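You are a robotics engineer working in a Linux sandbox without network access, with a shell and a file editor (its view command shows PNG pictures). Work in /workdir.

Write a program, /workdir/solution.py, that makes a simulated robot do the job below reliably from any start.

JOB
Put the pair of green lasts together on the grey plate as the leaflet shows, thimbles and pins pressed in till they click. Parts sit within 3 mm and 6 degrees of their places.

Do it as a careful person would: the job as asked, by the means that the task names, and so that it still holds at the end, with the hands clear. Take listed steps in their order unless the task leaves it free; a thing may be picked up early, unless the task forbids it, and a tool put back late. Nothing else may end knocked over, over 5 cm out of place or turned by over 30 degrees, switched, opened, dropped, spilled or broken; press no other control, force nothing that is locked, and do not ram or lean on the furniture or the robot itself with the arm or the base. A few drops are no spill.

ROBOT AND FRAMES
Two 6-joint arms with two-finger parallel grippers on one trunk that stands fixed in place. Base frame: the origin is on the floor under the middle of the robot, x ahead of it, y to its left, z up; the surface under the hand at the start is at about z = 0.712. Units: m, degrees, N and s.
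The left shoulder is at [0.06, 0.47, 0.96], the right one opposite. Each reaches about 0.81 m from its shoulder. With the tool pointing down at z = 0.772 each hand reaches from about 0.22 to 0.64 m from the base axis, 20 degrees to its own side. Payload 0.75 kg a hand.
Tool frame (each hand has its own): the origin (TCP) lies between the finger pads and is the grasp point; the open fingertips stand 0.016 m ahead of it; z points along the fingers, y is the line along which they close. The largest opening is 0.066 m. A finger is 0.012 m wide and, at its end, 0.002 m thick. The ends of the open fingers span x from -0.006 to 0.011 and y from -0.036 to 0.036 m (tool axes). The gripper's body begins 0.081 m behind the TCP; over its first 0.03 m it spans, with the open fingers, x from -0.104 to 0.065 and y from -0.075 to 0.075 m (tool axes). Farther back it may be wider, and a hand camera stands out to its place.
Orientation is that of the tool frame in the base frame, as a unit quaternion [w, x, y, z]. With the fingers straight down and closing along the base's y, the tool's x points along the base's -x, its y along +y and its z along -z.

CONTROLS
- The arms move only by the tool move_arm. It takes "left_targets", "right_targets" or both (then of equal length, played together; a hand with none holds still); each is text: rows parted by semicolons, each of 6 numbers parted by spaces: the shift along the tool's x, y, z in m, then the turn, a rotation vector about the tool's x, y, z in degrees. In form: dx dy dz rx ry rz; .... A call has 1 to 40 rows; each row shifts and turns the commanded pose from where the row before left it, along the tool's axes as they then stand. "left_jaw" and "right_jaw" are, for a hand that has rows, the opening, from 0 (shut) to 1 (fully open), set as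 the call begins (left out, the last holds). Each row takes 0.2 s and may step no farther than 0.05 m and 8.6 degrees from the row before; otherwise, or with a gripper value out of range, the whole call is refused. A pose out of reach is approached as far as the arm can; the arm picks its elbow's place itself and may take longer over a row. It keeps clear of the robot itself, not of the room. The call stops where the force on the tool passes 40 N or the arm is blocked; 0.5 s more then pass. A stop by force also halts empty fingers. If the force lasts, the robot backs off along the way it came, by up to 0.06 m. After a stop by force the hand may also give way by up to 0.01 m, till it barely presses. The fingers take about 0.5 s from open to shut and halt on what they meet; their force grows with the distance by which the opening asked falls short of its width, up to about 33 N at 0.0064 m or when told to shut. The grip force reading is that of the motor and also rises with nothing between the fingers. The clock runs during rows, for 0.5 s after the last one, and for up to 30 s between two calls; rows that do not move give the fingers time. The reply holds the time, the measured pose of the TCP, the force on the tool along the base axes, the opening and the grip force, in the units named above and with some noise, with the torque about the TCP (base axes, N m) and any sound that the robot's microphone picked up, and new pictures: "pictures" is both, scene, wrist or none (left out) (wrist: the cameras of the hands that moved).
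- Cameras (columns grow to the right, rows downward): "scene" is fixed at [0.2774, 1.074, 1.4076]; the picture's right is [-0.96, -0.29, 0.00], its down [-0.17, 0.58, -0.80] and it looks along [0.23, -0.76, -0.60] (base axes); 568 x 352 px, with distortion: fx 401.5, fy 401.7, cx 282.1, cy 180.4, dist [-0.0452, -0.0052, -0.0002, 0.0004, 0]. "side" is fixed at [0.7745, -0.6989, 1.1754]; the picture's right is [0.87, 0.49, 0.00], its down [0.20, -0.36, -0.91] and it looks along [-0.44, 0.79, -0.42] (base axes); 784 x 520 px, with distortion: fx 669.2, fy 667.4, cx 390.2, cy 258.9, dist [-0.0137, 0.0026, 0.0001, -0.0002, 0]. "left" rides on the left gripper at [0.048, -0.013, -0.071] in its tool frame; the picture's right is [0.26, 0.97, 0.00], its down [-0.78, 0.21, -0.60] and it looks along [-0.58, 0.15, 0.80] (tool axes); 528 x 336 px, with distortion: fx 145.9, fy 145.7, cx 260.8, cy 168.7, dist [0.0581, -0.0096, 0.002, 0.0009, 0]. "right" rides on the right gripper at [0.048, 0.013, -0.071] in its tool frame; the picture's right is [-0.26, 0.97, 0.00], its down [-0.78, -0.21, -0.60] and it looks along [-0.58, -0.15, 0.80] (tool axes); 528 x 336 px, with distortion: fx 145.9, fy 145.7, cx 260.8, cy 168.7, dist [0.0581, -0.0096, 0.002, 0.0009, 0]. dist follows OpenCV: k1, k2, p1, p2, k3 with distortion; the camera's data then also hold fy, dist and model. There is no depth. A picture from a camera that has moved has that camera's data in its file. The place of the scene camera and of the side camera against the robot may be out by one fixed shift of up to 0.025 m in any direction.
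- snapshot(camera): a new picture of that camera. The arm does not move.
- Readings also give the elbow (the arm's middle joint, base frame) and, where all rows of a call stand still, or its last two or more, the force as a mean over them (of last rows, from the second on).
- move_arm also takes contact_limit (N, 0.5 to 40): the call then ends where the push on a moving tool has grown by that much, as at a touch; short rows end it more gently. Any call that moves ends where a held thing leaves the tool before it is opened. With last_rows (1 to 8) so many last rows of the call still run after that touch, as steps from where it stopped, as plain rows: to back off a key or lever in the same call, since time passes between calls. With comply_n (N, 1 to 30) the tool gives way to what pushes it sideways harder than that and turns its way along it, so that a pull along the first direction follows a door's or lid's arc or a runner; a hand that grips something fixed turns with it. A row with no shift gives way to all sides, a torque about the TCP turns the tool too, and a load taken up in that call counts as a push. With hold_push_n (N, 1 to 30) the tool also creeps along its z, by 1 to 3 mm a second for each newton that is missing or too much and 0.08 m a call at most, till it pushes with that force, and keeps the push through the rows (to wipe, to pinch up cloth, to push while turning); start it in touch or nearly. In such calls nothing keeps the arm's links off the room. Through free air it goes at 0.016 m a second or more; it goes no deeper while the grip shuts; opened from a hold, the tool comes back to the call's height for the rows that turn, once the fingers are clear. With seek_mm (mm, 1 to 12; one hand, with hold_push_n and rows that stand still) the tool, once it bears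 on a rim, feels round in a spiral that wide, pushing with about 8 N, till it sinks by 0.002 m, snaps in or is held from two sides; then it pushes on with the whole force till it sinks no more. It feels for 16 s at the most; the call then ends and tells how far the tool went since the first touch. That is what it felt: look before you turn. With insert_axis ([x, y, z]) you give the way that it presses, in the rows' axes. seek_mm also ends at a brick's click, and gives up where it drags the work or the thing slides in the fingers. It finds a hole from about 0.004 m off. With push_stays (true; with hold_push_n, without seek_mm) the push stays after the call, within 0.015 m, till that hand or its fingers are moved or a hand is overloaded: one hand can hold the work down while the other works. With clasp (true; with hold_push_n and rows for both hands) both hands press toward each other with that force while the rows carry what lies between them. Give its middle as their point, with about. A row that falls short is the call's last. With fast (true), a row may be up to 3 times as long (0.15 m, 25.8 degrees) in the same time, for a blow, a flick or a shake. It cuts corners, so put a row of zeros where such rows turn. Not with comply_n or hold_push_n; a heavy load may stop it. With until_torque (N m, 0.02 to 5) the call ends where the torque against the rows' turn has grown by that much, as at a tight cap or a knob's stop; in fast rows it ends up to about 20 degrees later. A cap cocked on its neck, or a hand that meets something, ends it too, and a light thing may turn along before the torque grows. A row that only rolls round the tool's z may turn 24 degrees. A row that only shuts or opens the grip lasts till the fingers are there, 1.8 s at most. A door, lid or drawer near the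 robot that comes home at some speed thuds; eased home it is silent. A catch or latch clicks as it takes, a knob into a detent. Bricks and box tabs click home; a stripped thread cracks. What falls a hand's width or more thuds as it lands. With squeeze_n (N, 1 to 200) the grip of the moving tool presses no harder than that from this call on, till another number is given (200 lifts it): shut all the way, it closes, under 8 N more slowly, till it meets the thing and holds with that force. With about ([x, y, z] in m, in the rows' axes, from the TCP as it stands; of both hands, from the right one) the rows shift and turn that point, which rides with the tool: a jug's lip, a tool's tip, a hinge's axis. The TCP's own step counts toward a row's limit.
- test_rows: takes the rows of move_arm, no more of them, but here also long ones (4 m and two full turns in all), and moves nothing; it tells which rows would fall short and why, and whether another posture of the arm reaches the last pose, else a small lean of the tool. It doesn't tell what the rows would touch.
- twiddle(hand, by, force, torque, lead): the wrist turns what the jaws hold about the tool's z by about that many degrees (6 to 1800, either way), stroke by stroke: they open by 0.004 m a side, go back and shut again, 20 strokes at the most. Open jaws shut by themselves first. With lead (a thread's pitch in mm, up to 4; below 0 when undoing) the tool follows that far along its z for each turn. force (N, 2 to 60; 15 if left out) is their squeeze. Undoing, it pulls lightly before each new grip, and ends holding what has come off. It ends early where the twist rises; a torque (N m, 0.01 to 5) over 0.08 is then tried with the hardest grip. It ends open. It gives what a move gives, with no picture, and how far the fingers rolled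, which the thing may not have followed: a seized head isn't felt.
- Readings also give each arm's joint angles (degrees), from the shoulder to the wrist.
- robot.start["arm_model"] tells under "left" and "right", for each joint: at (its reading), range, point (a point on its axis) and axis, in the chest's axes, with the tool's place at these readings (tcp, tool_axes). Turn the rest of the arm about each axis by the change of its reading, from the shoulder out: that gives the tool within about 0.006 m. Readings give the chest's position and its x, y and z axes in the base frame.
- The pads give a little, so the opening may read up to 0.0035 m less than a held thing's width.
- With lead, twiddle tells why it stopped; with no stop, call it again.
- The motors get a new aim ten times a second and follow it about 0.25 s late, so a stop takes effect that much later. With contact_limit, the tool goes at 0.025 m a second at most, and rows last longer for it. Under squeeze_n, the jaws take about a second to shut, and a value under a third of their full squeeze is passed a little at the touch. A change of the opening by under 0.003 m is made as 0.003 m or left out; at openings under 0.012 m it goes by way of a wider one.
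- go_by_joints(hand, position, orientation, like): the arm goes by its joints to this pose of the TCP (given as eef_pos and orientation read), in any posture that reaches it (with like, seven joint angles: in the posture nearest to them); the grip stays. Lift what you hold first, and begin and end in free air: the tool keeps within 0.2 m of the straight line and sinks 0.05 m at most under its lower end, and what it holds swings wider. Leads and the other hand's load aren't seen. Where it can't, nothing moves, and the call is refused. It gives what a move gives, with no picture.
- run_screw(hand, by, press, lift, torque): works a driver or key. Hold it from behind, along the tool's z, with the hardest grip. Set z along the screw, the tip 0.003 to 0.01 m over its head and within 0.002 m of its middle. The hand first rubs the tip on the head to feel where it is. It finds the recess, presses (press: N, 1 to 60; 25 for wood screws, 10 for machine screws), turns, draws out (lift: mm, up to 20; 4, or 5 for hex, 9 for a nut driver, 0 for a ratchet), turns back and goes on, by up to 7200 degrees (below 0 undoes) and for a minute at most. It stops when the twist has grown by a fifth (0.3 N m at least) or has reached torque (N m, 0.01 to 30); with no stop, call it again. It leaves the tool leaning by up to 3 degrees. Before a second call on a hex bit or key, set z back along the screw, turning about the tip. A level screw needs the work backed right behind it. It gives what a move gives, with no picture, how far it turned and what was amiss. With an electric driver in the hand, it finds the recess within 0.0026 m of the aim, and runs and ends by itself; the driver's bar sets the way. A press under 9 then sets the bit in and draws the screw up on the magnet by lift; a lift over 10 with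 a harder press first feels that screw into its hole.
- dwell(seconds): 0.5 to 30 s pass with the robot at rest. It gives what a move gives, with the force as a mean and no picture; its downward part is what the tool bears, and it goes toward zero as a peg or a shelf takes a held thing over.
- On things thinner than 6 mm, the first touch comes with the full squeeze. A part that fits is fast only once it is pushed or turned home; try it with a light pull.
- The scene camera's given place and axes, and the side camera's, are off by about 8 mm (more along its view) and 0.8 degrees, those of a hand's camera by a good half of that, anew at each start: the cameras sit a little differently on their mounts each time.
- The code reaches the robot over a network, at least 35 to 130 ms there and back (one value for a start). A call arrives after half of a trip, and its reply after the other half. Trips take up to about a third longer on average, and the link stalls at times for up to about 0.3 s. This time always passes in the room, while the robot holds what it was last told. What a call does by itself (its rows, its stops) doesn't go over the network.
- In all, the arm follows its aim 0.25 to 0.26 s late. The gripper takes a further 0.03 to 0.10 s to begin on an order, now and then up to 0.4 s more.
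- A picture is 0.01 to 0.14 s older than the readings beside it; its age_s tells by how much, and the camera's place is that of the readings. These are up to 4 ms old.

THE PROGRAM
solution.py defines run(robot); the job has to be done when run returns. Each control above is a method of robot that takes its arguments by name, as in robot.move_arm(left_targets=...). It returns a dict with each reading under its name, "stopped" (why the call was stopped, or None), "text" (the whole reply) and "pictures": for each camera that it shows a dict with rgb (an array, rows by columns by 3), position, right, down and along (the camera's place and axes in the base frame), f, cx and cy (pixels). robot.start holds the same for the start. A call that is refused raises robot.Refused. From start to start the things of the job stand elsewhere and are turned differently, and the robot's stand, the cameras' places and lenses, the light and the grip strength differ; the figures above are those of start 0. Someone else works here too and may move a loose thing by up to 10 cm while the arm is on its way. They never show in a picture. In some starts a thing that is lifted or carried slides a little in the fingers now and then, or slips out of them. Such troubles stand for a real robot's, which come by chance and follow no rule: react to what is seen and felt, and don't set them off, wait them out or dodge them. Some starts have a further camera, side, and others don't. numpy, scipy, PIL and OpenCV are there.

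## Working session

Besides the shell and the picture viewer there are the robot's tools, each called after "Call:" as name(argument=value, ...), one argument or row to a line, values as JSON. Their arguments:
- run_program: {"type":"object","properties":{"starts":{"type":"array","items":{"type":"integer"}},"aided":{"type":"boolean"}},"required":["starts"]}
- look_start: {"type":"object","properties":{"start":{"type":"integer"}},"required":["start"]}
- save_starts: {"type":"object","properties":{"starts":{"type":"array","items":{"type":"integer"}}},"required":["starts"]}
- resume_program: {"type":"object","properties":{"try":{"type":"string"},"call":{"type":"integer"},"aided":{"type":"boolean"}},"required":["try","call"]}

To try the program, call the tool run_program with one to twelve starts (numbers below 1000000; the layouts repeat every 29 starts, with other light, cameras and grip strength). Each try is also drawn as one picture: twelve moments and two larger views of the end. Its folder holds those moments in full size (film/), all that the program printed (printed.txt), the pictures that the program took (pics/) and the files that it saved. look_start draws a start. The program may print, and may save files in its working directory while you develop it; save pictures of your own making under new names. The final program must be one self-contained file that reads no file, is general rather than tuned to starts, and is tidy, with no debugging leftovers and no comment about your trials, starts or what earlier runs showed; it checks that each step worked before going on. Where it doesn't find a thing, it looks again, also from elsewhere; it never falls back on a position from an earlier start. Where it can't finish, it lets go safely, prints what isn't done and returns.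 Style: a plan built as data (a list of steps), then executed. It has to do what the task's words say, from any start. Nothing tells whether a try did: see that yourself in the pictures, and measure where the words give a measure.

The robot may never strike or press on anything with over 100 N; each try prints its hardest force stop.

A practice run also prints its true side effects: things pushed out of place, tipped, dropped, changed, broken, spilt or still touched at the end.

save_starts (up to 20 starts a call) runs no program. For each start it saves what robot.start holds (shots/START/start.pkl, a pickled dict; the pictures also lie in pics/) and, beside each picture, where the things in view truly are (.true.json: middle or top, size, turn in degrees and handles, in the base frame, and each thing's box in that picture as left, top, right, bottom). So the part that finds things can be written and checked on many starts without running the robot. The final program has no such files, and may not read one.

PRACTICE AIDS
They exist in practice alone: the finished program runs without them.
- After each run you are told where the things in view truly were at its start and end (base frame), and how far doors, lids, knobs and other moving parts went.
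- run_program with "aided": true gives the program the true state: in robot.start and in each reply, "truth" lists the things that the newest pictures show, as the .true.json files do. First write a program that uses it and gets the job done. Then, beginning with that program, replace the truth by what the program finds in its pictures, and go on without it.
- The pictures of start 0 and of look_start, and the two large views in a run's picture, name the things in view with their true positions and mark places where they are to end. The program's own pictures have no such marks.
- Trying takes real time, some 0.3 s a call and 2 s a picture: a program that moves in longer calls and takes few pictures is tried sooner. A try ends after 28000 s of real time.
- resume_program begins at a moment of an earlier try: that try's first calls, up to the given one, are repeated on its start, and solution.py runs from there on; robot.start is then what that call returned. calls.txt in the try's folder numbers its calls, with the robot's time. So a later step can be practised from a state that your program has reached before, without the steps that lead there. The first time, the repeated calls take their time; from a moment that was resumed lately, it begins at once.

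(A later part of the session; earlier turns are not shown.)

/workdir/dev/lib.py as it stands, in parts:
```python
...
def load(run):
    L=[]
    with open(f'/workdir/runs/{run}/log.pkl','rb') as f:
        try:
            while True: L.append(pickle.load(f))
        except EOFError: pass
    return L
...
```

Call:
run_program(
  starts=[193,195,174,175,176,177,178,179,180,182,184,191],
)

```text
start 193: the program ran to its end; ended at 1701 s after 957 calls; force stops 0; side effects: none; picture: runs/040_start193/film.png
truly, at the start (base frame, m): heel plate middle [0.372, 0.283, 0.718], turned -16.0 degrees; left last body middle [0.259, 0.213, 0.743], turned 180.0 degrees; left instep block middle [0.266, 0.295, 0.727], turned 4.0 degrees; heel plate middle [0.213, -0.294, 0.718], turned -66.0 degrees; right last body middle [0.323, -0.075, 0.744], turned -2.0 degrees; right instep block middle [0.212, -0.161, 0.727], turned 17.0 degrees; pair tie middle [0.271, 0.381, 0.734], turned 1.0 degrees; steel thimble middle [0.35, -0.323, 0.719], turned 113.0 degrees; brass pin middle [0.282, -0.225, 0.745], turned -90.0 degrees; steel thimble middle [0.378, -0.269, 0.719], turned -158.0 degrees; brass pin middle [0.326, -0.225, 0.745], turned -90.0 degrees; right shoe last middle [0.535, 0.231, 0.749], turned 3.0 degrees; leaflet middle [0.568, 0.575, 0.845], turned -62.0 degrees; pairing plate middle [0.304, 0.07, 0.727], turned -90.0 degrees; pin rack middle [0.304, -0.225, 0.723], turned -90.0 degrees; tie rest middle [0.271, 0.381, 0.723], turned 1.0 degrees
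truly, at the end (base frame, m): heel plate middle [0.253, 0.113, 0.728], turned 1.0 degrees; left last body middle [0.303, 0.112, 0.756], turned 1.0 degrees; left instep block middle [0.312, 0.113, 0.771], turned 3.0 degrees; heel plate middle [0.254, 0.026, 0.728], turned 0.0 degrees; right last body middle [0.304, 0.027, 0.756], turned 0.0 degrees; right instep block middle [0.313, 0.026, 0.771], turned 0.0 degrees; pair tie middle [0.263, 0.069, 0.788], turned -89.0 degrees; steel thimble middle [0.264, 0.026, 0.774], turned -15.0 degrees; brass pin middle [0.294, 0.113, 0.772], turned 171.0 degrees; steel thimble middle [0.263, 0.112, 0.774], turned -57.0 degrees; brass pin middle [0.295, 0.026, 0.772], turned 157.0 degrees; heel strap middle [0.206, 0.454, 0.765], turned to 0.0 degrees (shut 0.0, open 150.0); right shoe last middle [0.257, 0.453, 0.748], turned -2.0 degrees; tie rest middle [0.271, 0.381, 0.723], turned 1.0 degrees; right lasted sandal middle [0.257, 0.451, 0.747], turned -2.0 degrees; heel strap middle [0.206, 0.535, 0.765], turned to 0.0 degrees (shut 0.0, open 150.0)
truly, parts that move: heel strap turns from 0 (shut) to 150 (open) degrees: 0 at the start, 0 to 0 on the way, 0 at the end; heel strap turns from 0 (shut) to 150 (open) degrees: 0 at the start, 0 to 0 on the way, 0 at the end; heel strap turns from 0 (shut) to 150 (open) degrees: 0 at the start, 0 to 0 on the way, 0 at the end
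Both lasts are put together and tied.

start 195: the program ran to its end; ended at 7093 s after 2107 calls; force stops 1, the hardest at 52 N; side effects: block thimble left on the floor; picture: runs/040_start195/film.png
truly, at the start (base frame, m): heel plate middle [0.486, 0.253, 0.718], turned -92.0 degrees; left last body middle [0.401, 0.164, 0.743], turned 175.0 degrees; left instep block middle [0.292, 0.26, 0.727], turned 68.0 degrees; heel plate middle [0.31, -0.345, 0.718], turned -65.0 degrees; right last body middle [0.448, -0.164, 0.744], turned -35.0 degrees; right instep block middle [0.281, -0.201, 0.727], turned -88.0 degrees; pair tie middle [0.495, 0.319, 0.734], turned 6.0 degrees; steel thimble middle [0.303, -0.405, 0.719], turned -100.0 degrees; brass pin middle [0.397, -0.274, 0.745], turned -85.0 degrees; steel thimble middle [0.521, -0.342, 0.719], turned -83.0 degrees; brass pin middle [0.441, -0.271, 0.745], turned -85.0 degrees; pin rack middle [0.419, -0.273, 0.723], turned -85.0 degrees; pairing plate middle [0.404, 0.02, 0.727], turned -90.0 degrees; heel strap middle [0.306, 0.404, 0.765], turned to 0.0 degrees (shut 0.0, open 150.0); right insole middle [0.63, -0.23, 0.72], turned 0.0 degrees; sandal upper middle [0.64, -0.07, 0.723], its own corners [[0.588, -0.157, 0.719], [0.715, -0.119, 0.719], [0.715, -0.021, 0.719], [0.573, 0.017, 0.719]], 100% lying open
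truly, at the end (base frame, m): heel plate middle [0.353, 0.063, 0.728], turned 0.0 degrees; left last body middle [0.403, 0.063, 0.756], turned 0.0 degrees; left instep block middle [0.292, 0.26, 0.727], turned 68.0 degrees; heel plate middle [0.353, -0.024, 0.728], turned 1.0 degrees; right last body middle [0.404, -0.024, 0.756], turned -1.0 degrees; right instep block middle [0.281, -0.201, 0.727], turned -88.0 degrees; pair tie middle [0.495, 0.319, 0.734], turned 6.0 degrees; steel thimble middle [0.256, -0.247, 0.007], turned 158.0 degrees; brass pin middle [0.397, -0.274, 0.745], turned -86.0 degrees; steel thimble middle [0.363, 0.063, 0.774], turned -17.0 degrees; brass pin middle [0.441, -0.27, 0.745], turned -86.0 degrees; heel strap middle [0.306, 0.405, 0.765], turned to 0.0 degrees (shut 0.0, open 150.0); heel strap middle [0.306, 0.485, 0.765], turned to 0.0 degrees (shut 0.0, open 150.0); right shoe last middle [0.357, 0.403, 0.748], turned -2.0 degrees; right lasted sandal middle [0.357, 0.401, 0.747], turned -2.0 degrees; left shoe last middle [0.357, 0.484, 0.748], turned 0.0 degrees
truly, parts that move: heel strap turns from 0 (shut) to 150 (open) degrees: 0 at the start, 0 to 0 on the way, 0 at the end; heel strap turns from 0 (shut) to 150 (open) degrees: 0 at the start, 0 to 0.1 on the way, 0 at the end; heel strap turns from 0 (shut) to 150 (open) degrees: 0 at the start, 0 to 0 on the way, 0 at the end; heel strap turns from 0 (shut) to 150 (open) degrees: 0 at the start, 0 to 0 on the way, 0 at the end
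To fit the right thimble: the right arm was stopped: stopped in row 12 (right hand): the held thing left the tool; the commanded pose is now the measured one
To fit the right thimble: the right arm was stopped: stopped in row 1 (right hand): the held thing left the tool; the commanded pose is now the measured one
To fit the right thimble: the right thimble is not in sight
To fit the right thimble: the right thimble is not in sight
To fit the right thimble: there is no way to move the right thimble
To fit the right thimble: there is no way to move the right thimble
To fit the right thimble: there is no way to move the right thimble
To fit the right thimble: there is no way to move the right thimble
To fit the right thimble: the fingers have missed the right thimble
To fit the right thimble: the fingers have missed the right thimble
To fit the right thimble: the left arm was stopped: stopped in row 6 (left hand): the force on the tool passed its limit at 52 N (the readings are from after the stop); the commanded pose is now the measured one
To fit the right thimble: there is no way to move the right thimble
Not done: fit the right thimble
Not done: press the right thimble
Not done: fit the left block
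Not done: fit the right block
Not done: fit the left pin
Not done: press the left pin
Not done: fit the right pin
Not done: press the right pin
Not done: fit the tie

start 174: the program ran to its end; ended at 1435 s after 807 calls; force stops 0; side effects: none; picture: runs/040_start174/film.png
truly, at the start (base frame, m): heel plate middle [0.535, 0.26, 0.718], turned 24.0 degrees; left last body middle [0.449, 0.161, 0.744], turned 1.0 degrees; left instep block middle [0.445, 0.239, 0.727], turned 3.0 degrees; heel plate middle [0.333, -0.005, 0.718], turned -8.0 degrees; right last body middle [0.422, -0.118, 0.744], turned 1.0 degrees; right instep block middle [0.457, -0.199, 0.727], turned 1.0 degrees; pair tie middle [0.4, 0.308, 0.734], turned -2.0 degrees; steel thimble middle [0.533, -0.179, 0.719], turned 14.0 degrees; brass pin middle [0.437, -0.306, 0.745], turned -101.0 degrees; steel thimble middle [0.324, -0.207, 0.719], turned 143.0 degrees; brass pin middle [0.48, -0.314, 0.745], turned -101.0 degrees; pairing plate middle [0.454, 0.02, 0.727], turned -90.0 degrees; pin rack middle [0.459, -0.31, 0.723], turned -101.0 degrees; tie rest middle [0.4, 0.308, 0.723], turned -2.0 degrees; heel strap middle [0.356, 0.404, 0.765], turned to 0.0 degrees (shut 0.0, open 150.0); right shoe last middle [0.407, 0.403, 0.748], turned -2.0 degrees
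truly, at the end (base frame, m): heel plate middle [0.403, 0.062, 0.728], turned 0.0 degrees; left last body middle [0.453, 0.061, 0.756], turned 0.0 degrees; left instep block middle [0.462, 0.062, 0.771], turned 0.0 degrees; heel plate middle [0.403, -0.024, 0.728], turned -1.0 degrees; right last body middle [0.454, -0.024, 0.755], turned -1.0 degrees; right instep block middle [0.462, -0.025, 0.771], turned -1.0 degrees; pair tie middle [0.413, 0.02, 0.788], turned 90.0 degrees; steel thimble middle [0.413, 0.062, 0.774], turned -176.0 degrees; brass pin middle [0.444, 0.062, 0.772], turned 174.0 degrees; steel thimble middle [0.413, -0.024, 0.774], turned -128.0 degrees; brass pin middle [0.444, -0.025, 0.772], turned 24.0 degrees; heel strap middle [0.356, 0.404, 0.765], turned to 0.0 degrees (shut 0.0, open 150.0); heel strap middle [0.356, 0.485, 0.765], turned to 0.0 degrees (shut 0.0, open 150.0); right shoe last middle [0.407, 0.403, 0.748], turned -2.0 degrees; tie rest middle [0.4, 0.308, 0.723], turned -2.0 degrees; right lasted sandal middle [0.407, 0.401, 0.747], turned -2.0 degrees
truly, parts that move: heel strap turns from 0 (shut) to 150 (open) degrees: 0 at the start, 0 to 0 on the way, 0 at the end; heel strap turns from 0 (shut) to 150 (open) degrees: 0 at the start, 0 to 0 on the way, 0 at the end; heel strap turns from 0 (shut) to 150 (open) degrees: 0 at the start, 0 to 0 on the way, 0 at the end
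To fit the right body: the right body is not where it was
Both lasts are put together and tied.

start 175: the program ran to its end; ended at 1704 s after 931 calls; force stops 0; side effects: none; picture: runs/040_start175/film.png
truly, at the start (base frame, m): heel plate middle [0.416, 0.197, 0.718], turned 12.0 degrees; left last body middle [0.306, 0.176, 0.744], turned 3.0 degrees; left instep block middle [0.304, 0.252, 0.727], turned 0.0 degrees; heel plate middle [0.242, -0.218, 0.718], turned -160.0 degrees; right last body middle [0.375, -0.129, 0.744], turned 6.0 degrees; right instep block middle [0.324, -0.213, 0.727], turned 0.0 degrees; pair tie middle [0.373, 0.32, 0.734], turned -7.0 degrees; steel thimble middle [0.267, -0.339, 0.719], turned 91.0 degrees; brass pin middle [0.332, -0.275, 0.745], turned -90.0 degrees; steel thimble middle [0.243, -0.124, 0.719], turned -148.0 degrees; brass pin middle [0.376, -0.275, 0.745], turned -90.0 degrees; pairing plate middle [0.354, 0.02, 0.727], turned -90.0 degrees; pin rack middle [0.354, -0.275, 0.723], turned -90.0 degrees; sandal upper middle [0.59, -0.07, 0.723], its own corners [[0.538, -0.157, 0.719], [0.665, -0.119, 0.719], [0.665, -0.021, 0.719], [0.523, 0.017, 0.719]], 100% lying open; right insole middle [0.58, -0.23, 0.72], turned 0.0 degrees; left shoe last middle [0.59, 0.089, 0.749], turned -3.0 degrees
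truly, at the end (base frame, m): heel plate middle [0.303, 0.062, 0.728], turned 0.0 degrees; left last body middle [0.354, 0.061, 0.755], turned -1.0 degrees; left instep block middle [0.363, 0.061, 0.771], turned 0.0 degrees; heel plate middle [0.303, -0.023, 0.728], turned -2.0 degrees; right last body middle [0.353, -0.024, 0.755], turned -1.0 degrees; right instep block middle [0.362, -0.025, 0.771], turned -2.0 degrees; pair tie middle [0.313, 0.018, 0.788], turned -91.0 degrees; steel thimble middle [0.312, -0.024, 0.774], turned -18.0 degrees; brass pin middle [0.343, -0.025, 0.772], turned 164.0 degrees; steel thimble middle [0.313, 0.062, 0.774], turned -79.0 degrees; brass pin middle [0.344, 0.061, 0.772], turned 165.0 degrees; heel strap middle [0.256, 0.404, 0.765], turned to 0.0 degrees (shut 0.0, open 150.0); right shoe last middle [0.307, 0.403, 0.748], turned -2.0 degrees; heel strap middle [0.256, 0.485, 0.765], turned to 0.0 degrees (shut 0.0, open 150.0); right lasted sandal middle [0.307, 0.401, 0.747], turned -2.0 degrees; left shoe last middle [0.307, 0.484, 0.748], turned 0.0 degrees
truly, parts that move: heel strap turns from 0 (shut) to 150 (open) degrees: 0 at the start, 0 to 0 on the way, 0 at the end; heel strap turns from 0 (shut) to 150 (open) degrees: 0 at the start, 0 to 0 on the way, 0 at the end; heel strap turns from 0 (shut) to 150 (open) degrees: 0 at the start, 0 to 0 on the way, 0 at the end
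To fit the left thimble: the right arm was stopped: stopped in row 1 (right hand): the held thing left the tool; the commanded pose is now the measured one
Both lasts are put together and tied.

start 176: the program ran to its end; ended at 3820 s after 1340 calls; force stops 0; side effects: none; picture: runs/040_start176/film.png
truly, at the start (base frame, m): heel plate middle [0.432, 0.351, 0.718], turned -136.0 degrees; left last body middle [0.442, 0.272, 0.744], turned -6.0 degrees; left instep block middle [0.347, 0.371, 0.727], turned 10.0 degrees; heel plate middle [0.383, -0.284, 0.718], turned 112.0 degrees; right last body middle [0.486, -0.062, 0.743], turned 95.0 degrees; right instep block middle [0.395, -0.085, 0.727], turned 14.0 degrees; pair tie middle [0.466, 0.409, 0.734], turned 5.0 degrees; steel thimble middle [0.485, -0.239, 0.719], turned -80.0 degrees; brass pin middle [0.451, -0.18, 0.745], turned -85.0 degrees; steel thimble middle [0.373, -0.01, 0.719], turned 120.0 degrees; brass pin middle [0.494, -0.177, 0.745], turned -85.0 degrees; heel strap middle [0.356, 0.504, 0.765], turned to 0.0 degrees (shut 0.0, open 150.0); tie rest middle [0.466, 0.409, 0.723], turned 5.0 degrees; right shoe last middle [0.407, 0.503, 0.748], turned -2.0 degrees; pin rack middle [0.473, -0.178, 0.723], turned -85.0 degrees; right lasted sandal middle [0.407, 0.501, 0.747], turned -2.0 degrees
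truly, at the end (base frame, m): heel plate middle [0.403, 0.076, 0.728], turned 2.0 degrees; left last body middle [0.454, 0.163, 0.756], turned 0.0 degrees; left instep block middle [0.347, 0.371, 0.727], turned 10.0 degrees; heel plate middle [0.46, -0.209, 0.718], turned -51.0 degrees; right last body middle [0.406, -0.03, 0.751], turned 6.0 degrees; right instep block middle [0.395, -0.085, 0.727], turned 14.0 degrees; pair tie middle [0.466, 0.409, 0.734], turned 5.0 degrees; steel thimble middle [0.485, -0.239, 0.719], turned -81.0 degrees; brass pin middle [0.451, -0.18, 0.745], turned -85.0 degrees; steel thimble middle [0.368, -0.009, 0.719], turned 129.0 degrees; brass pin middle [0.494, -0.177, 0.745], turned -85.0 degrees; heel strap middle [0.356, 0.504, 0.765], turned to 0.0 degrees (shut 0.0, open 150.0); right shoe last middle [0.407, 0.503, 0.748], turned -2.0 degrees; heel strap middle [0.356, 0.585, 0.765], turned to 0.0 degrees (shut 0.0, open 150.0); tie rest middle [0.466, 0.409, 0.723], turned 5.0 degrees; right lasted sandal middle [0.407, 0.501, 0.747], turned -2.0 degrees
truly, parts that move: heel strap turns from 0 (shut) to 150 (open) degrees: 0 at the start, 0 to 0 on the way, 0 at the end; heel strap turns from 0 (shut) to 150 (open) degrees: 0 at the start, 0 to 0 on the way, 0 at the end; heel strap turns from 0 (shut) to 150 (open) degrees: 0 at the start, 0 to 0 on the way, 0 at the end; heel strap turns from 0 (shut) to 150 (open) degrees: 0 at the start, 0 to 0 on the way, 0 at the end
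To fit the right heel plate: the right arm was stopped: stopped in row 15 (right hand): the held thing left the tool; the commanded pose is now the measured one
To fit the right heel plate: the right heel plate is not in sight
To fit the right heel plate: the right heel plate is not in sight
To fit the right body: the right body is not in sight
To fit the right body: the right body is not in sight
To fit the right body: the right body is not in sight
To fit the right body: the right body is not in sight
To fit the right body: the right body is not in sight
To fit the right body: the right body is not in sight
To fit the right body: the right body is not in sight
To fit the right body: the right body is not in sight
To fit the right body: the right body is not in sight
To fit the right body: the right body is not in sight
To fit the right body: the right body is not in sight
Not done: fit the right body
Not done: fit the left thimble
Not done: press the left thimble
Not done: fit the right thimble
Not done: press the right thimble
Not done: fit the left block
Not done: fit the right block
Not done: fit the left pin
Not done: press the left pin
Not done: fit the right pin
Not done: press the right pin
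Not done: fit the tie

start 177: the program ran to its end; ended at 1704 s after 891 calls; force stops 0; side effects: none; picture: runs/040_start177/film.png
truly, at the start (base frame, m): heel plate middle [0.532, 0.302, 0.718], turned 38.0 degrees; left last body middle [0.432, 0.222, 0.744], turned -8.0 degrees; left instep block middle [0.367, 0.307, 0.727], turned -5.0 degrees; heel plate middle [0.483, -0.145, 0.718], turned 170.0 degrees; right last body middle [0.46, -0.068, 0.744], turned 1.0 degrees; right instep block middle [0.383, -0.161, 0.727], turned 1.0 degrees; pair tie middle [0.449, 0.364, 0.734], turned -1.0 degrees; steel thimble middle [0.42, -0.358, 0.719], turned 112.0 degrees; brass pin middle [0.457, -0.267, 0.745], turned -90.0 degrees; steel thimble middle [0.337, -0.236, 0.719], turned -152.0 degrees; brass pin middle [0.501, -0.267, 0.745], turned -90.0 degrees; heel strap middle [0.356, 0.454, 0.765], turned to 0.0 degrees (shut 0.0, open 150.0); tie rest middle [0.449, 0.364, 0.723], turned -1.0 degrees; right shoe last middle [0.407, 0.453, 0.748], turned -2.0 degrees; right lasted sandal middle [0.407, 0.451, 0.747], turned -2.0 degrees; heel strap middle [0.356, 0.535, 0.765], turned to 0.0 degrees (shut 0.0, open 150.0)
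truly, at the end (base frame, m): heel plate middle [0.403, 0.113, 0.728], turned 0.0 degrees; left last body middle [0.453, 0.112, 0.756], turned 0.0 degrees; left instep block middle [0.462, 0.113, 0.771], turned 1.0 degrees; heel plate middle [0.403, 0.026, 0.728], turned 1.0 degrees; right last body middle [0.453, 0.028, 0.756], turned 1.0 degrees; right instep block middle [0.462, 0.028, 0.771], turned 1.0 degrees; pair tie middle [0.413, 0.069, 0.788], turned -90.0 degrees; steel thimble middle [0.413, 0.026, 0.774], turned -67.0 degrees; brass pin middle [0.444, 0.113, 0.772], turned 1.0 degrees; steel thimble middle [0.413, 0.113, 0.774], turned -75.0 degrees; brass pin middle [0.444, 0.027, 0.772], turned -130.0 degrees; heel strap middle [0.356, 0.454, 0.765], turned to 0.0 degrees (shut 0.0, open 150.0); right shoe last middle [0.407, 0.453, 0.748], turned -2.0 degrees; heel strap middle [0.356, 0.535, 0.765], turned to 0.0 degrees (shut 0.0, open 150.0); right lasted sandal middle [0.407, 0.451, 0.747], turned -2.0 degrees; tie rest middle [0.448, 0.364, 0.723], turned -2.0 degrees
truly, parts that move: heel strap turns from 0 (shut) to 150 (open) degrees: 0 at the start, 0 to 0 on the way, 0 at the end; heel strap turns from 0 (shut) to 150 (open) degrees: 0 at the start, 0 to 0 on the way, 0 at the end; heel strap turns from 0 (shut) to 150 (open) degrees: 0 at the start, 0 to 0 on the way, 0 at the end
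To fit the left block: the left block is not where it was
Both lasts are put together and tied.

start 178: the program ran to its end; ended at 2133 s after 1159 calls; force stops 0; side effects: none; picture: runs/040_start178/film.png
truly, at the start (base frame, m): heel plate middle [0.37, 0.257, 0.718], turned -9.0 degrees; left last body middle [0.301, 0.176, 0.744], turned 4.0 degrees; left instep block middle [0.295, 0.276, 0.727], turned 18.0 degrees; heel plate middle [0.265, -0.109, 0.718], turned 165.0 degrees; right last body middle [0.389, -0.143, 0.743], turned -1.0 degrees; right instep block middle [0.424, -0.38, 0.727], turned -14.0 degrees; pair tie middle [0.415, 0.331, 0.734], turned 0.0 degrees; steel thimble middle [0.252, -0.21, 0.719], turned 169.0 degrees; brass pin middle [0.332, -0.275, 0.745], turned -90.0 degrees; steel thimble middle [0.35, -0.219, 0.719], turned 159.0 degrees; brass pin middle [0.376, -0.275, 0.745], turned -90.0 degrees; tie rest middle [0.415, 0.331, 0.723], turned 0.0 degrees; heel strap middle [0.256, 0.404, 0.765], turned to 0.0 degrees (shut 0.0, open 150.0); right shoe last middle [0.307, 0.403, 0.748], turned -2.0 degrees; pairing plate middle [0.354, 0.02, 0.727], turned -90.0 degrees; right shoe last middle [0.585, 0.181, 0.749], turned 3.0 degrees
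truly, at the end (base frame, m): heel plate middle [0.303, 0.064, 0.728], turned 1.0 degrees; left last body middle [0.353, 0.064, 0.756], turned 2.0 degrees; left instep block middle [0.362, 0.065, 0.771], turned 2.0 degrees; heel plate middle [0.303, -0.023, 0.728], turned 0.0 degrees; right last body middle [0.353, -0.022, 0.756], turned 0.0 degrees; right instep block middle [0.362, -0.023, 0.771], turned 2.0 degrees; pair tie middle [0.313, 0.02, 0.788], turned -90.0 degrees; steel thimble middle [0.313, 0.063, 0.774], turned -60.0 degrees; brass pin middle [0.344, 0.064, 0.772], turned 168.0 degrees; brass pin middle [0.344, -0.023, 0.772], turned 170.0 degrees; heel strap middle [0.256, 0.404, 0.765], turned to 0.0 degrees (shut 0.0, open 150.0); right shoe last middle [0.307, 0.403, 0.748], turned -2.0 degrees; heel strap middle [0.256, 0.485, 0.765], turned to 0.0 degrees (shut 0.0, open 150.0); right lasted sandal middle [0.307, 0.401, 0.747], turned -2.0 degrees; left shoe last middle [0.307, 0.484, 0.748], turned 0.0 degrees; pin rack middle [0.356, -0.275, 0.723], turned -90.0 degrees
truly, parts that move: heel strap turns from 0 (shut) to 150 (open) degrees: 0 at the start, 0 to 0 on the way, 0 at the end; heel strap turns from 0 (shut) to 150 (open) degrees: 0 at the start, 0 to 0 on the way, 0 at the end; heel strap turns from 0 (shut) to 150 (open) degrees: 0 at the start, 0 to 0 on the way, 0 at the end
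To fit the left block: the fingers have missed the left block
To fit the left block: the fingers have missed the left block
Both lasts are put together and tied.

start 179: the program ran to its end; ended at 1477 s after 822 calls; force stops 0; side effects: none; picture: runs/040_start179/film.png
truly, at the start (base frame, m): heel plate middle [0.291, 0.067, 0.718], turned 39.0 degrees; left last body middle [0.421, 0.077, 0.744], turned 4.0 degrees; left instep block middle [0.443, 0.159, 0.727], turned 4.0 degrees; heel plate middle [0.461, -0.327, 0.718], turned -94.0 degrees; right last body middle [0.404, -0.231, 0.744], turned 0.0 degrees; right instep block middle [0.289, -0.302, 0.727], turned -91.0 degrees; pair tie middle [0.377, 0.226, 0.734], turned 6.0 degrees; steel thimble middle [0.395, -0.524, 0.719], turned -152.0 degrees; brass pin middle [0.389, -0.41, 0.745], turned -85.0 degrees; steel thimble middle [0.383, -0.313, 0.719], turned 172.0 degrees; brass pin middle [0.433, -0.406, 0.745], turned -85.0 degrees; pin rack middle [0.411, -0.408, 0.723], turned -85.0 degrees; pairing plate middle [0.404, -0.08, 0.727], turned -90.0 degrees; tie rest middle [0.377, 0.226, 0.723], turned 6.0 degrees; right shoe last middle [0.635, 0.081, 0.749], turned 3.0 degrees; left shoe last middle [0.64, -0.011, 0.749], turned -3.0 degrees
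truly, at the end (base frame, m): heel plate middle [0.353, -0.037, 0.728], turned 0.0 degrees; left last body middle [0.403, -0.038, 0.756], turned 0.0 degrees; left instep block middle [0.412, -0.037, 0.771], turned 0.0 degrees; heel plate middle [0.353, -0.124, 0.728], turned -1.0 degrees; right last body middle [0.403, -0.123, 0.755], turned -1.0 degrees; right instep block middle [0.413, -0.124, 0.771], turned 1.0 degrees; pair tie middle [0.362, -0.081, 0.788], turned 90.0 degrees; steel thimble middle [0.363, -0.124, 0.774], turned -19.0 degrees; brass pin middle [0.394, -0.124, 0.772], turned -121.0 degrees; steel thimble middle [0.362, -0.037, 0.774], turned -28.0 degrees; brass pin middle [0.393, -0.037, 0.773], turned -179.0 degrees; heel strap middle [0.306, 0.385, 0.765], turned to 0.0 degrees (shut 0.0, open 150.0); heel strap middle [0.306, 0.304, 0.765], turned to 0.0 degrees (shut 0.0, open 150.0); heel strap middle [0.299, 0.491, 0.765], turned to 0.0 degrees (shut 0.0, open 150.0); left shoe last middle [0.357, 0.384, 0.748], turned 0.0 degrees; right shoe last middle [0.357, 0.303, 0.748], turned -2.0 degrees
truly, parts that move: heel strap turns from 0 (shut) to 150 (open) degrees: 0 at the start, 0 to 0 on the way, 0 at the end; heel strap turns from 0 (shut) to 150 (open) degrees: 0 at the start, 0 to 0 on the way, 0 at the end; heel strap turns from 0 (shut) to 150 (open) degrees: 0 at the start, 0 to 0 on the way, 0 at the end; heel strap turns from 0 (shut) to 150 (open) degrees: 0 at the start, 0 to 0 on the way, 0 at the end; heel strap turns from 0 (shut) to 150 (open) degrees: 0 at the start, 0 to 0 on the way, 0 at the end
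Both lasts are put together and tied.

start 180: the program ran to its end; ended at 1662 s after 889 calls; force stops 0; side effects: none; picture: runs/040_start180/film.png
truly, at the start (base frame, m): heel plate middle [0.46, 0.195, 0.718], turned -2.0 degrees; left last body middle [0.431, 0.125, 0.744], turned -2.0 degrees; left instep block middle [0.31, 0.182, 0.727], turned -77.0 degrees; heel plate middle [0.439, -0.409, 0.718], turned 120.0 degrees; right last body middle [0.367, -0.178, 0.744], turned 6.0 degrees; right instep block middle [0.365, -0.256, 0.727], turned 2.0 degrees; pair tie middle [0.366, 0.262, 0.734], turned 11.0 degrees; steel thimble middle [0.287, -0.4, 0.719], turned -95.0 degrees; brass pin middle [0.379, -0.329, 0.745], turned -89.0 degrees; steel thimble middle [0.316, -0.436, 0.719], turned 98.0 degrees; brass pin middle [0.423, -0.328, 0.745], turned -89.0 degrees; tie rest middle [0.366, 0.262, 0.723], turned 11.0 degrees; pin rack middle [0.401, -0.329, 0.723], turned -89.0 degrees; pairing plate middle [0.404, -0.03, 0.727], turned -90.0 degrees; heel strap middle [0.306, 0.354, 0.765], turned to 0.0 degrees (shut 0.0, open 150.0); right shoe last middle [0.357, 0.353, 0.748], turned -2.0 degrees
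truly, at the end (base frame, m): heel plate middle [0.354, 0.012, 0.728], turned 0.0 degrees; left last body middle [0.403, 0.012, 0.756], turned 0.0 degrees; left instep block middle [0.413, 0.013, 0.771], turned 0.0 degrees; heel plate middle [0.353, -0.074, 0.728], turned -1.0 degrees; right last body middle [0.403, -0.073, 0.756], turned -1.0 degrees; right instep block middle [0.412, -0.074, 0.771], turned -2.0 degrees; pair tie middle [0.362, -0.031, 0.788], turned 90.0 degrees; steel thimble middle [0.363, 0.013, 0.774], turned -156.0 degrees; brass pin middle [0.393, -0.074, 0.772], turned 171.0 degrees; steel thimble middle [0.362, -0.074, 0.774], turned 118.0 degrees; brass pin middle [0.394, 0.013, 0.773], turned 166.0 degrees; heel strap middle [0.306, 0.354, 0.765], turned to 0.0 degrees (shut 0.0, open 150.0); heel strap middle [0.306, 0.435, 0.765], turned to 0.0 degrees (shut 0.0, open 150.0); right shoe last middle [0.357, 0.353, 0.748], turned -2.0 degrees; left shoe last middle [0.357, 0.434, 0.748], turned 0.0 degrees; right lasted sandal middle [0.357, 0.351, 0.747], turned -2.0 degrees
truly, parts that move: heel strap turns from 0 (shut) to 150 (open) degrees: 0 at the start, 0 to 0 on the way, 0 at the end; heel strap turns from 0 (shut) to 150 (open) degrees: 0 at the start, 0 to 0 on the way, 0 at the end; heel strap turns from 0 (shut) to 150 (open) degrees: 0 at the start, 0 to 0 on the way, 0 at the end
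Both lasts are put together and tied.

start 182: the program ran to its end; ended at 1554 s after 825 calls; force stops 0; side effects: none; picture: runs/040_start182/film.png
truly, at the start (base frame, m): heel plate middle [0.389, 0.295, 0.718], turned 147.0 degrees; left last body middle [0.41, 0.216, 0.744], turned -2.0 degrees; left instep block middle [0.291, 0.231, 0.727], turned 99.0 degrees; heel plate middle [0.314, -0.336, 0.718], turned 55.0 degrees; right last body middle [0.38, -0.106, 0.743], turned 9.0 degrees; right instep block middle [0.453, -0.29, 0.727], turned -149.0 degrees; pair tie middle [0.403, 0.364, 0.734], turned 2.0 degrees; steel thimble middle [0.337, -0.269, 0.719], turned -113.0 degrees; brass pin middle [0.412, -0.212, 0.745], turned -88.0 degrees; steel thimble middle [0.27, -0.175, 0.719], turned 85.0 degrees; brass pin middle [0.456, -0.21, 0.745], turned -88.0 degrees; pin rack middle [0.434, -0.211, 0.723], turned -88.0 degrees; pairing plate middle [0.404, 0.07, 0.727], turned -90.0 degrees; tie rest middle [0.403, 0.364, 0.723], turned 2.0 degrees; heel strap middle [0.306, 0.454, 0.765], turned to 0.0 degrees (shut 0.0, open 150.0); right shoe last middle [0.357, 0.453, 0.748], turned -2.0 degrees
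truly, at the end (base frame, m): heel plate middle [0.353, 0.113, 0.728], turned 0.0 degrees; left last body middle [0.403, 0.111, 0.756], turned -1.0 degrees; left instep block middle [0.412, 0.111, 0.771], turned -1.0 degrees; heel plate middle [0.354, 0.027, 0.728], turned 0.0 degrees; right last body middle [0.404, 0.027, 0.756], turned 0.0 degrees; right instep block middle [0.413, 0.026, 0.771], turned 1.0 degrees; pair tie middle [0.363, 0.069, 0.788], turned -89.0 degrees; steel thimble middle [0.363, 0.026, 0.774], turned -71.0 degrees; brass pin middle [0.394, 0.026, 0.772], turned 52.0 degrees; steel thimble middle [0.363, 0.113, 0.774], turned -64.0 degrees; brass pin middle [0.394, 0.112, 0.772], turned -139.0 degrees; heel strap middle [0.306, 0.454, 0.765], turned to 0.0 degrees (shut 0.0, open 150.0); right shoe last middle [0.357, 0.453, 0.748], turned -2.0 degrees; heel strap middle [0.306, 0.535, 0.765], turned to 0.0 degrees (shut 0.0, open 150.0); right lasted sandal middle [0.357, 0.451, 0.747], turned -2.0 degrees; tie rest middle [0.403, 0.364, 0.723], turned 2.0 degrees
truly, parts that move: heel strap turns from 0 (shut) to 150 (open) degrees: 0 at the start, 0 to 0 on the way, 0 at the end; heel strap turns from 0 (shut) to 150 (open) degrees: 0 at the start, 0 to 0 on the way, 0 at the end; heel strap turns from 0 (shut) to 150 (open) degrees: 0 at the start, 0 to 0 on the way, 0 at the end
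Both lasts are put together and tied.

start 184: the program ran to its end; ended at 1614 s after 876 calls; force stops 1, the hardest at 52 N; side effects: none; picture: runs/040_start184/film.png
truly, at the start (base frame, m): heel plate middle [0.446, 0.211, 0.718], turned -65.0 degrees; left last body middle [0.436, 0.125, 0.744], turned 11.0 degrees; left instep block middle [0.345, 0.233, 0.727], turned 11.0 degrees; heel plate middle [0.311, -0.164, 0.718], turned -70.0 degrees; right last body middle [0.433, -0.226, 0.744], turned 19.0 degrees; right instep block middle [0.337, -0.402, 0.727], turned 48.0 degrees; pair tie middle [0.47, 0.269, 0.734], turned 0.0 degrees; steel thimble middle [0.307, -0.25, 0.719], turned 118.0 degrees; brass pin middle [0.382, -0.325, 0.745], turned -90.0 degrees; steel thimble middle [0.408, -0.405, 0.719], turned -141.0 degrees; brass pin middle [0.426, -0.325, 0.745], turned -90.0 degrees; pin rack middle [0.404, -0.325, 0.723], turned -90.0 degrees; tie rest middle [0.47, 0.269, 0.723], turned 0.0 degrees; heel strap middle [0.306, 0.354, 0.765], turned to 0.0 degrees (shut 0.0, open 150.0); right shoe last middle [0.357, 0.353, 0.748], turned -2.0 degrees; right lasted sandal middle [0.357, 0.351, 0.747], turned -2.0 degrees
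truly, at the end (base frame, m): heel plate middle [0.353, 0.013, 0.728], turned 1.0 degrees; left last body middle [0.403, 0.013, 0.756], turned 1.0 degrees; left instep block middle [0.412, 0.014, 0.771], turned 2.0 degrees; heel plate middle [0.353, -0.073, 0.728], turned 0.0 degrees; right last body middle [0.403, -0.073, 0.756], turned 0.0 degrees; right instep block middle [0.412, -0.074, 0.771], turned 0.0 degrees; pair tie middle [0.363, -0.031, 0.788], turned -90.0 degrees; steel thimble middle [0.362, 0.013, 0.774], turned -103.0 degrees; brass pin middle [0.394, -0.073, 0.772], turned 58.0 degrees; steel thimble middle [0.363, -0.073, 0.774], turned -91.0 degrees; brass pin middle [0.393, 0.014, 0.772], turned 160.0 degrees; heel strap middle [0.306, 0.354, 0.765], turned to 0.0 degrees (shut 0.0, open 150.0); heel strap middle [0.306, 0.435, 0.765], turned to 0.0 degrees (shut 0.0, open 150.0); right shoe last middle [0.357, 0.353, 0.748], turned -2.0 degrees; left shoe last middle [0.357, 0.434, 0.748], turned 0.0 degrees; right lasted sandal middle [0.357, 0.351, 0.747], turned -2.0 degrees
truly, parts that move: heel strap turns from 0 (shut) to 150 (open) degrees: 0 at the start, 0 to 0 on the way, 0 at the end; heel strap turns from 0 (shut) to 150 (open) degrees: 0 at the start, 0 to 0 on the way, 0 at the end; heel strap turns from 0 (shut) to 150 (open) degrees: 0 at the start, 0 to 0 on the way, 0 at the end
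To fit the right block: the right arm was stopped: stopped in row 7 (right hand): the held thing left the tool; the commanded pose is now the measured one
To fit the right block: the fingers have missed the right block
While recovering: the right arm was stopped: stopped in row 1 (right hand): the force on the tool passed its limit at 52 N (the readings are from after the stop); the commanded pose is now the measured one
Both lasts are put together and tied.

start 191: the program ran to its end; ended at 1615 s after 896 calls; force stops 0; side effects: none; picture: runs/040_start191/film.png
truly, at the start (base frame, m): heel plate middle [0.346, 0.215, 0.718], turned -91.0 degrees; left last body middle [0.483, 0.233, 0.743], turned 160.0 degrees; left instep block middle [0.348, 0.335, 0.727], turned 1.0 degrees; heel plate middle [0.379, -0.19, 0.718], turned -74.0 degrees; right last body middle [0.396, -0.084, 0.743], turned -179.0 degrees; right instep block middle [0.387, -0.325, 0.727], turned -89.0 degrees; pair tie middle [0.455, 0.354, 0.734], turned 17.0 degrees; steel thimble middle [0.515, -0.136, 0.719], turned 156.0 degrees; brass pin middle [0.416, -0.251, 0.745], turned -93.0 degrees; steel thimble middle [0.524, -0.065, 0.719], turned -155.0 degrees; brass pin middle [0.46, -0.254, 0.745], turned -93.0 degrees; pin rack middle [0.438, -0.252, 0.723], turned -93.0 degrees; pairing plate middle [0.454, 0.07, 0.727], turned -90.0 degrees; tie rest middle [0.455, 0.354, 0.723], turned 17.0 degrees; heel strap middle [0.356, 0.454, 0.765], turned to 0.0 degrees (shut 0.0, open 150.0); right shoe last middle [0.407, 0.453, 0.748], turned -2.0 degrees
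truly, at the end (base frame, m): heel plate middle [0.403, 0.113, 0.728], turned 0.0 degrees; left last body middle [0.453, 0.111, 0.756], turned 0.0 degrees; left instep block middle [0.462, 0.112, 0.771], turned 0.0 degrees; heel plate middle [0.403, 0.027, 0.728], turned 2.0 degrees; right last body middle [0.454, 0.028, 0.756], turned 1.0 degrees; right instep block middle [0.462, 0.027, 0.771], turned 1.0 degrees; pair tie middle [0.412, 0.069, 0.788], turned -89.0 degrees; steel thimble middle [0.413, 0.026, 0.774], turned -150.0 degrees; brass pin middle [0.443, 0.112, 0.772], turned 61.0 degrees; steel thimble middle [0.412, 0.112, 0.774], turned -158.0 degrees; brass pin middle [0.444, 0.027, 0.773], turned 4.0 degrees; heel strap middle [0.356, 0.454, 0.765], turned to 0.0 degrees (shut 0.0, open 150.0); right shoe last middle [0.407, 0.453, 0.748], turned -2.0 degrees; heel strap middle [0.356, 0.535, 0.765], turned to 0.0 degrees (shut 0.0, open 150.0); right lasted sandal middle [0.407, 0.451, 0.747], turned -2.0 degrees; tie rest middle [0.454, 0.354, 0.723], turned 17.0 degrees
truly, parts that move: heel strap turns from 0 (shut) to 150 (open) degrees: 0 at the start, 0 to 0 on the way, 0 at the end; heel strap turns from 0 (shut) to 150 (open) degrees: 0 at the start, 0 to 0 on the way, 0 at the end; heel strap turns from 0 (shut) to 150 (open) degrees: 0 at the start, 0 to 0 on the way, 0 at the end
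Both lasts are put together and tied.
```

```bash
cd /workdir; ls runs/040_start195 runs/040_start195/film; ls runs/040_start195/pics | wc -l; ls runs/040_start195/pics | sed -n '200,210p'; grep -v "move_arm$" runs/040_start195/calls.txt | head -40 | tr '\n' ';'; cat runs/040_start195/pics/$(ls runs/040_start195/pics | grep json | sed -n 100p) | head -c 900
```

```text
runs/040_start195:
calls.txt
film
film.png
pics
printed.txt
solution.py

runs/040_start195/film:
00_0s.png
01_117s.png
02_291s.png
03_704s.png
04_1079s.png
05_1682s.png
06_2351s.png
07_3409s.png
08_4005s.png
09_4927s.png
10_5772s.png
11_7093s.png
1392
1175_right.png
1178_right.json
1178_right.png
1181_right.json
1181_right.png
1186_right.json
1186_right.png
1188_right.json
1188_right.png
1191_right.json
1191_right.png
1 1.5 s go_by_joints;2 3.1 s go_by_joints;27 71.3 s go_by_joints;55 181.2 s go_by_joints;127 300.6 s go_by_joints;231 487.2 s go_by_joints;333 634.8 s go_by_joints;484 880.4 s go_by_joints;502 908.6 s go_by_joints;525 962.2 s go_by_joints;554 1038.8 s go_by_joints;595 1207.5 s go_by_joints;617 1259.3 s go_by_joints;648 1354.0 s go_by_joints;695 1597.3 s go_by_joints;709 1647.5 s go_by_joints;731 1698.9 s go_by_joints;762 1793.9 s go_by_joints;786 1923.3 s go_by_joints;827 2124.4 s go_by_joints;849 2175.5 s go_by_joints;880 2270.3 s go_by_joints;903 2397.8 s go_by_joints;945 2611.8 s go_by_joints;966 2687.8 s go_by_joints;995 2807.1 s go_by_joints;1017 2857.7 s go_by_joints;1048 2949.5 s go_by_joints;1084 3133.1 s go_by_joints;1112 3262.4 s go_by_joints;1142 3373.3 s go_by_joints;1177 3478.5 s go_by_joints;1208 3570.3 s go_by_joints;1250 3802.1 s go_by_joints;1266 3870.2 s go_by_joints;1290 3963.4 s go_by_joints;1325 4059.1 s go_by_joints;1356 4153.8 s go_by_joints;1389 4319.4 s go_by_joints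;1404 4410.3 s go_by_joints;{"position": [0.4646, -0.0233, 0.8597], "right": [0.7375, 0.6677, 0.1016], "down": [0.5311, -0.6663, 0.5234], "along": [0.4171, -0.332, -0.846], "f": 145.9, "cx": 260.8, "cy": 168.7, "fy": 145.7, "dist": [0.0581, -0.0096, 0.002, 0.0009, 0], "model": "radial", "age_s": 0.052}
```

View /workdir/runs/040_start176/film.png

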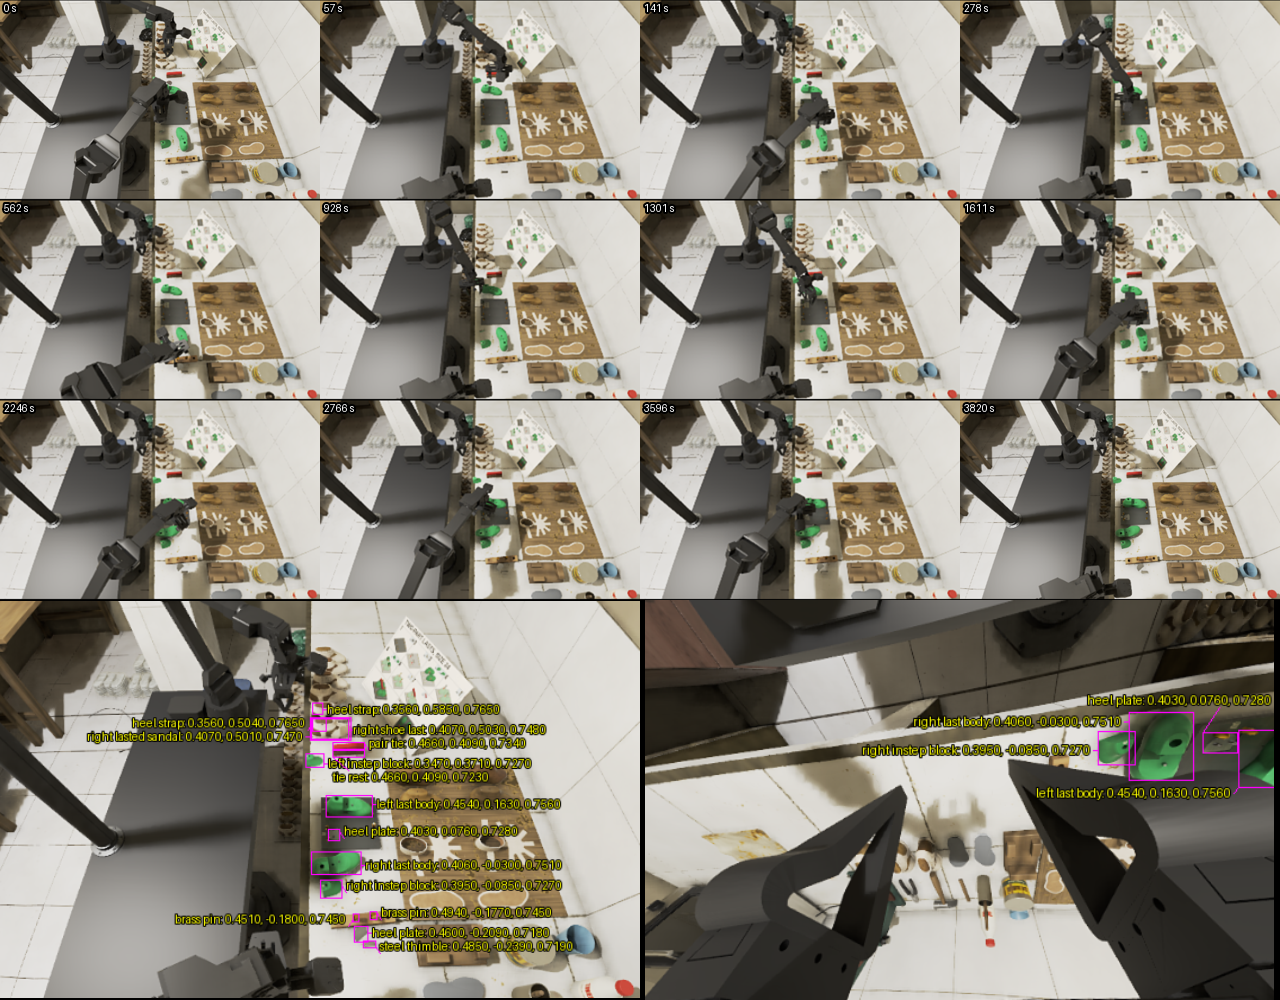

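```bash
cd /workdir; cat > tmp/pp.py <<'E'
import sys,glob,cv2,numpy as np,json
run=sys.argv[1]; F=sorted((int(f.split('/')[-1].split('_')[0]),f) for f in glob.glob(f'/workdir/runs/{run}/pics/*.png'))
if sys.argv[2]=='ls':
    for n,f in F:
        if int(sys.argv[3])<=n<=int(sys.argv[4]): print(n,f.split('_')[-1][0],np.round(np.array(json.load(open(f[:-3]+'json'))['position'])*1000).astype(int),end='; ')
    print()
else:
    ims=[]
    for n,f in F:
        if str(n) in sys.argv[2:]:
            im=cv2.imread(f)[:230]; cv2.putText(im,f'{n}',(4,14),0,0.5,(0,255,255),1); ims.append(im)
    ims+=[ims[0]*0]*(len(ims)%2); cv2.imwrite('/workdir/tmp/g.png',np.vstack([np.hstack(ims[i:i+2]) for i in range(0,len(ims),2)]))
E
python3 tmp/pp.py 040_start195 ls 400 530; grep -v "move_arm$" runs/040_start176/calls.txt | head -8 | tr '\n' ';'; python3 tmp/pp.py 040_start176 ls 125 200
```

```text
400 r [349 -17 848]; 403 r [351 -16 846]; 422 r [349 -17 839]; 427 r [344 -14 840]; 441 r [345 -17 854]; 444 r [ 427 -114  913]; 446 r [383 -52 932]; 449 r [ 523 -374  867]; 452 r [ 490 -354  896]; 454 r [ 508 -366  891]; 456 r [ 509 -365  841]; 458 r [ 510 -365  815]; 463 r [ 510 -365  809]; 465 r [ 508 -365  829]; 467 r [ 327 -147  851]; 470 r [ 327 -146  817]; 473 r [ 329 -146  811]; 484 r [ 377 -177  830]; 487 r [ 344 -129  844]; 490 r [ 426 -167  856]; 493 r [ 428 -167  802]; 495 r [ 429 -167  776]; 500 r [ 428 -165  772]; 502 r [ 428 -167  791]; 505 r [388   8 916]; 507 r [387   8 906]; 511 r [388   9 900]; 526 r [389   8 887]; 530 r [386   9 916]; 
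1 1.3 s go_by_joints;2 3.4 s go_by_joints;27 69.8 s go_by_joints;60 192.8 s go_by_joints;171 383.5 s go_by_joints;199 439.0 s go_by_joints;231 587.3 s go_by_joints;253 636.8 s go_by_joints;127 l [363 161 843]; 131 l [391 208 832]; 145 l [373 153 832]; 158 l [374 152 830]; 162 l [358 161 832]; 165 l [401 174 842]; 168 l [392 206 830]; 186 l [374 152 835]; 195 l [373 152 828]; 199 l [357 161 831]; 
```

```bash
cd /workdir; python3 tmp/pp.py 040_start195 ls 531 680;  python3 tmp/pp.py 040_start176 ls 200 300
```

```text
534 l [328  89 896]; 537 l [328  92 884]; 553 r [ 284 -473  829]; 556 r [ 280 -422  868]; 558 r [ 374 -409  868]; 560 r [ 375 -411  810]; 562 r [ 376 -413  785]; 568 r [ 376 -412  779]; 570 r [ 377 -411  799]; 577 r [ 313 -399  829]; 580 r [ 302 -341  845]; 583 r [ 385 -286  896]; 586 r [ 386 -285  839]; 590 r [ 388 -282  815]; 594 r [ 389 -281  808]; 596 r [ 387 -280  829]; 600 r [ 339 -156  854]; 607 r [ 330 -200  828]; 610 r [ 295 -153  843]; 613 r [ 230 -130  814]; 618 r [ 313 -161  842]; 622 r [ 300 -194  914]; 624 r [ 300 -151  910]; 626 r [325 -76 906]; 628 r [355 -72 842]; 631 r [327 -18 857]; 636 r [241 -20 826]; 640 r [316 -58 850]; 643 r [ 421 -160  829]; 646 r [ 389 -104  847]; 651 l [344  78 931]; 653 l [341 154 933]; 655 l [340 229 934]; 657 l [338 302 934]; 659 l [337 368 933]; 661 l [478  73 932]; 663 l [463 153 934]; 665 l [460 229 934]; 667 l [459 303 935]; 669 l [458 368 935]; 673 r [345 -44 930]; 676 r [ 345 -118  932]; 678 r [ 346 -193  931]; 680 r [ 345 -269  929]; 
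202 l [401 173 843]; 207 r [ 364 -369  878]; 209 r [ 362 -292  896]; 211 r [ 440 -324  871]; 216 r [ 440 -323  818]; 221 r [ 442 -324  795]; 228 r [ 443 -324  790]; 230 r [ 443 -324  810]; 237 r [ 411 -281  834]; 240 r [ 407 -225  847]; 244 r [ 418 -286  909]; 246 r [ 411 -221  904]; 248 r [ 415 -155  900]; 251 r [ 456 -247  843]; 255 r [ 453 -213  849]; 259 r [ 387 -170  821]; 263 r [ 421 -234  840]; 267 r [ 467 -294  847]; 269 r [ 464 -240  857]; 274 l [396 168 928]; 276 l [396 244 926]; 278 l [392 319 925]; 280 l [393 394 922]; 282 l [392 456 924]; 284 l [518 172 925]; 286 l [515 246 926]; 288 l [512 323 924]; 291 l [510 396 926]; 293 l [508 460 926]; 297 r [376  61 927]; 
```

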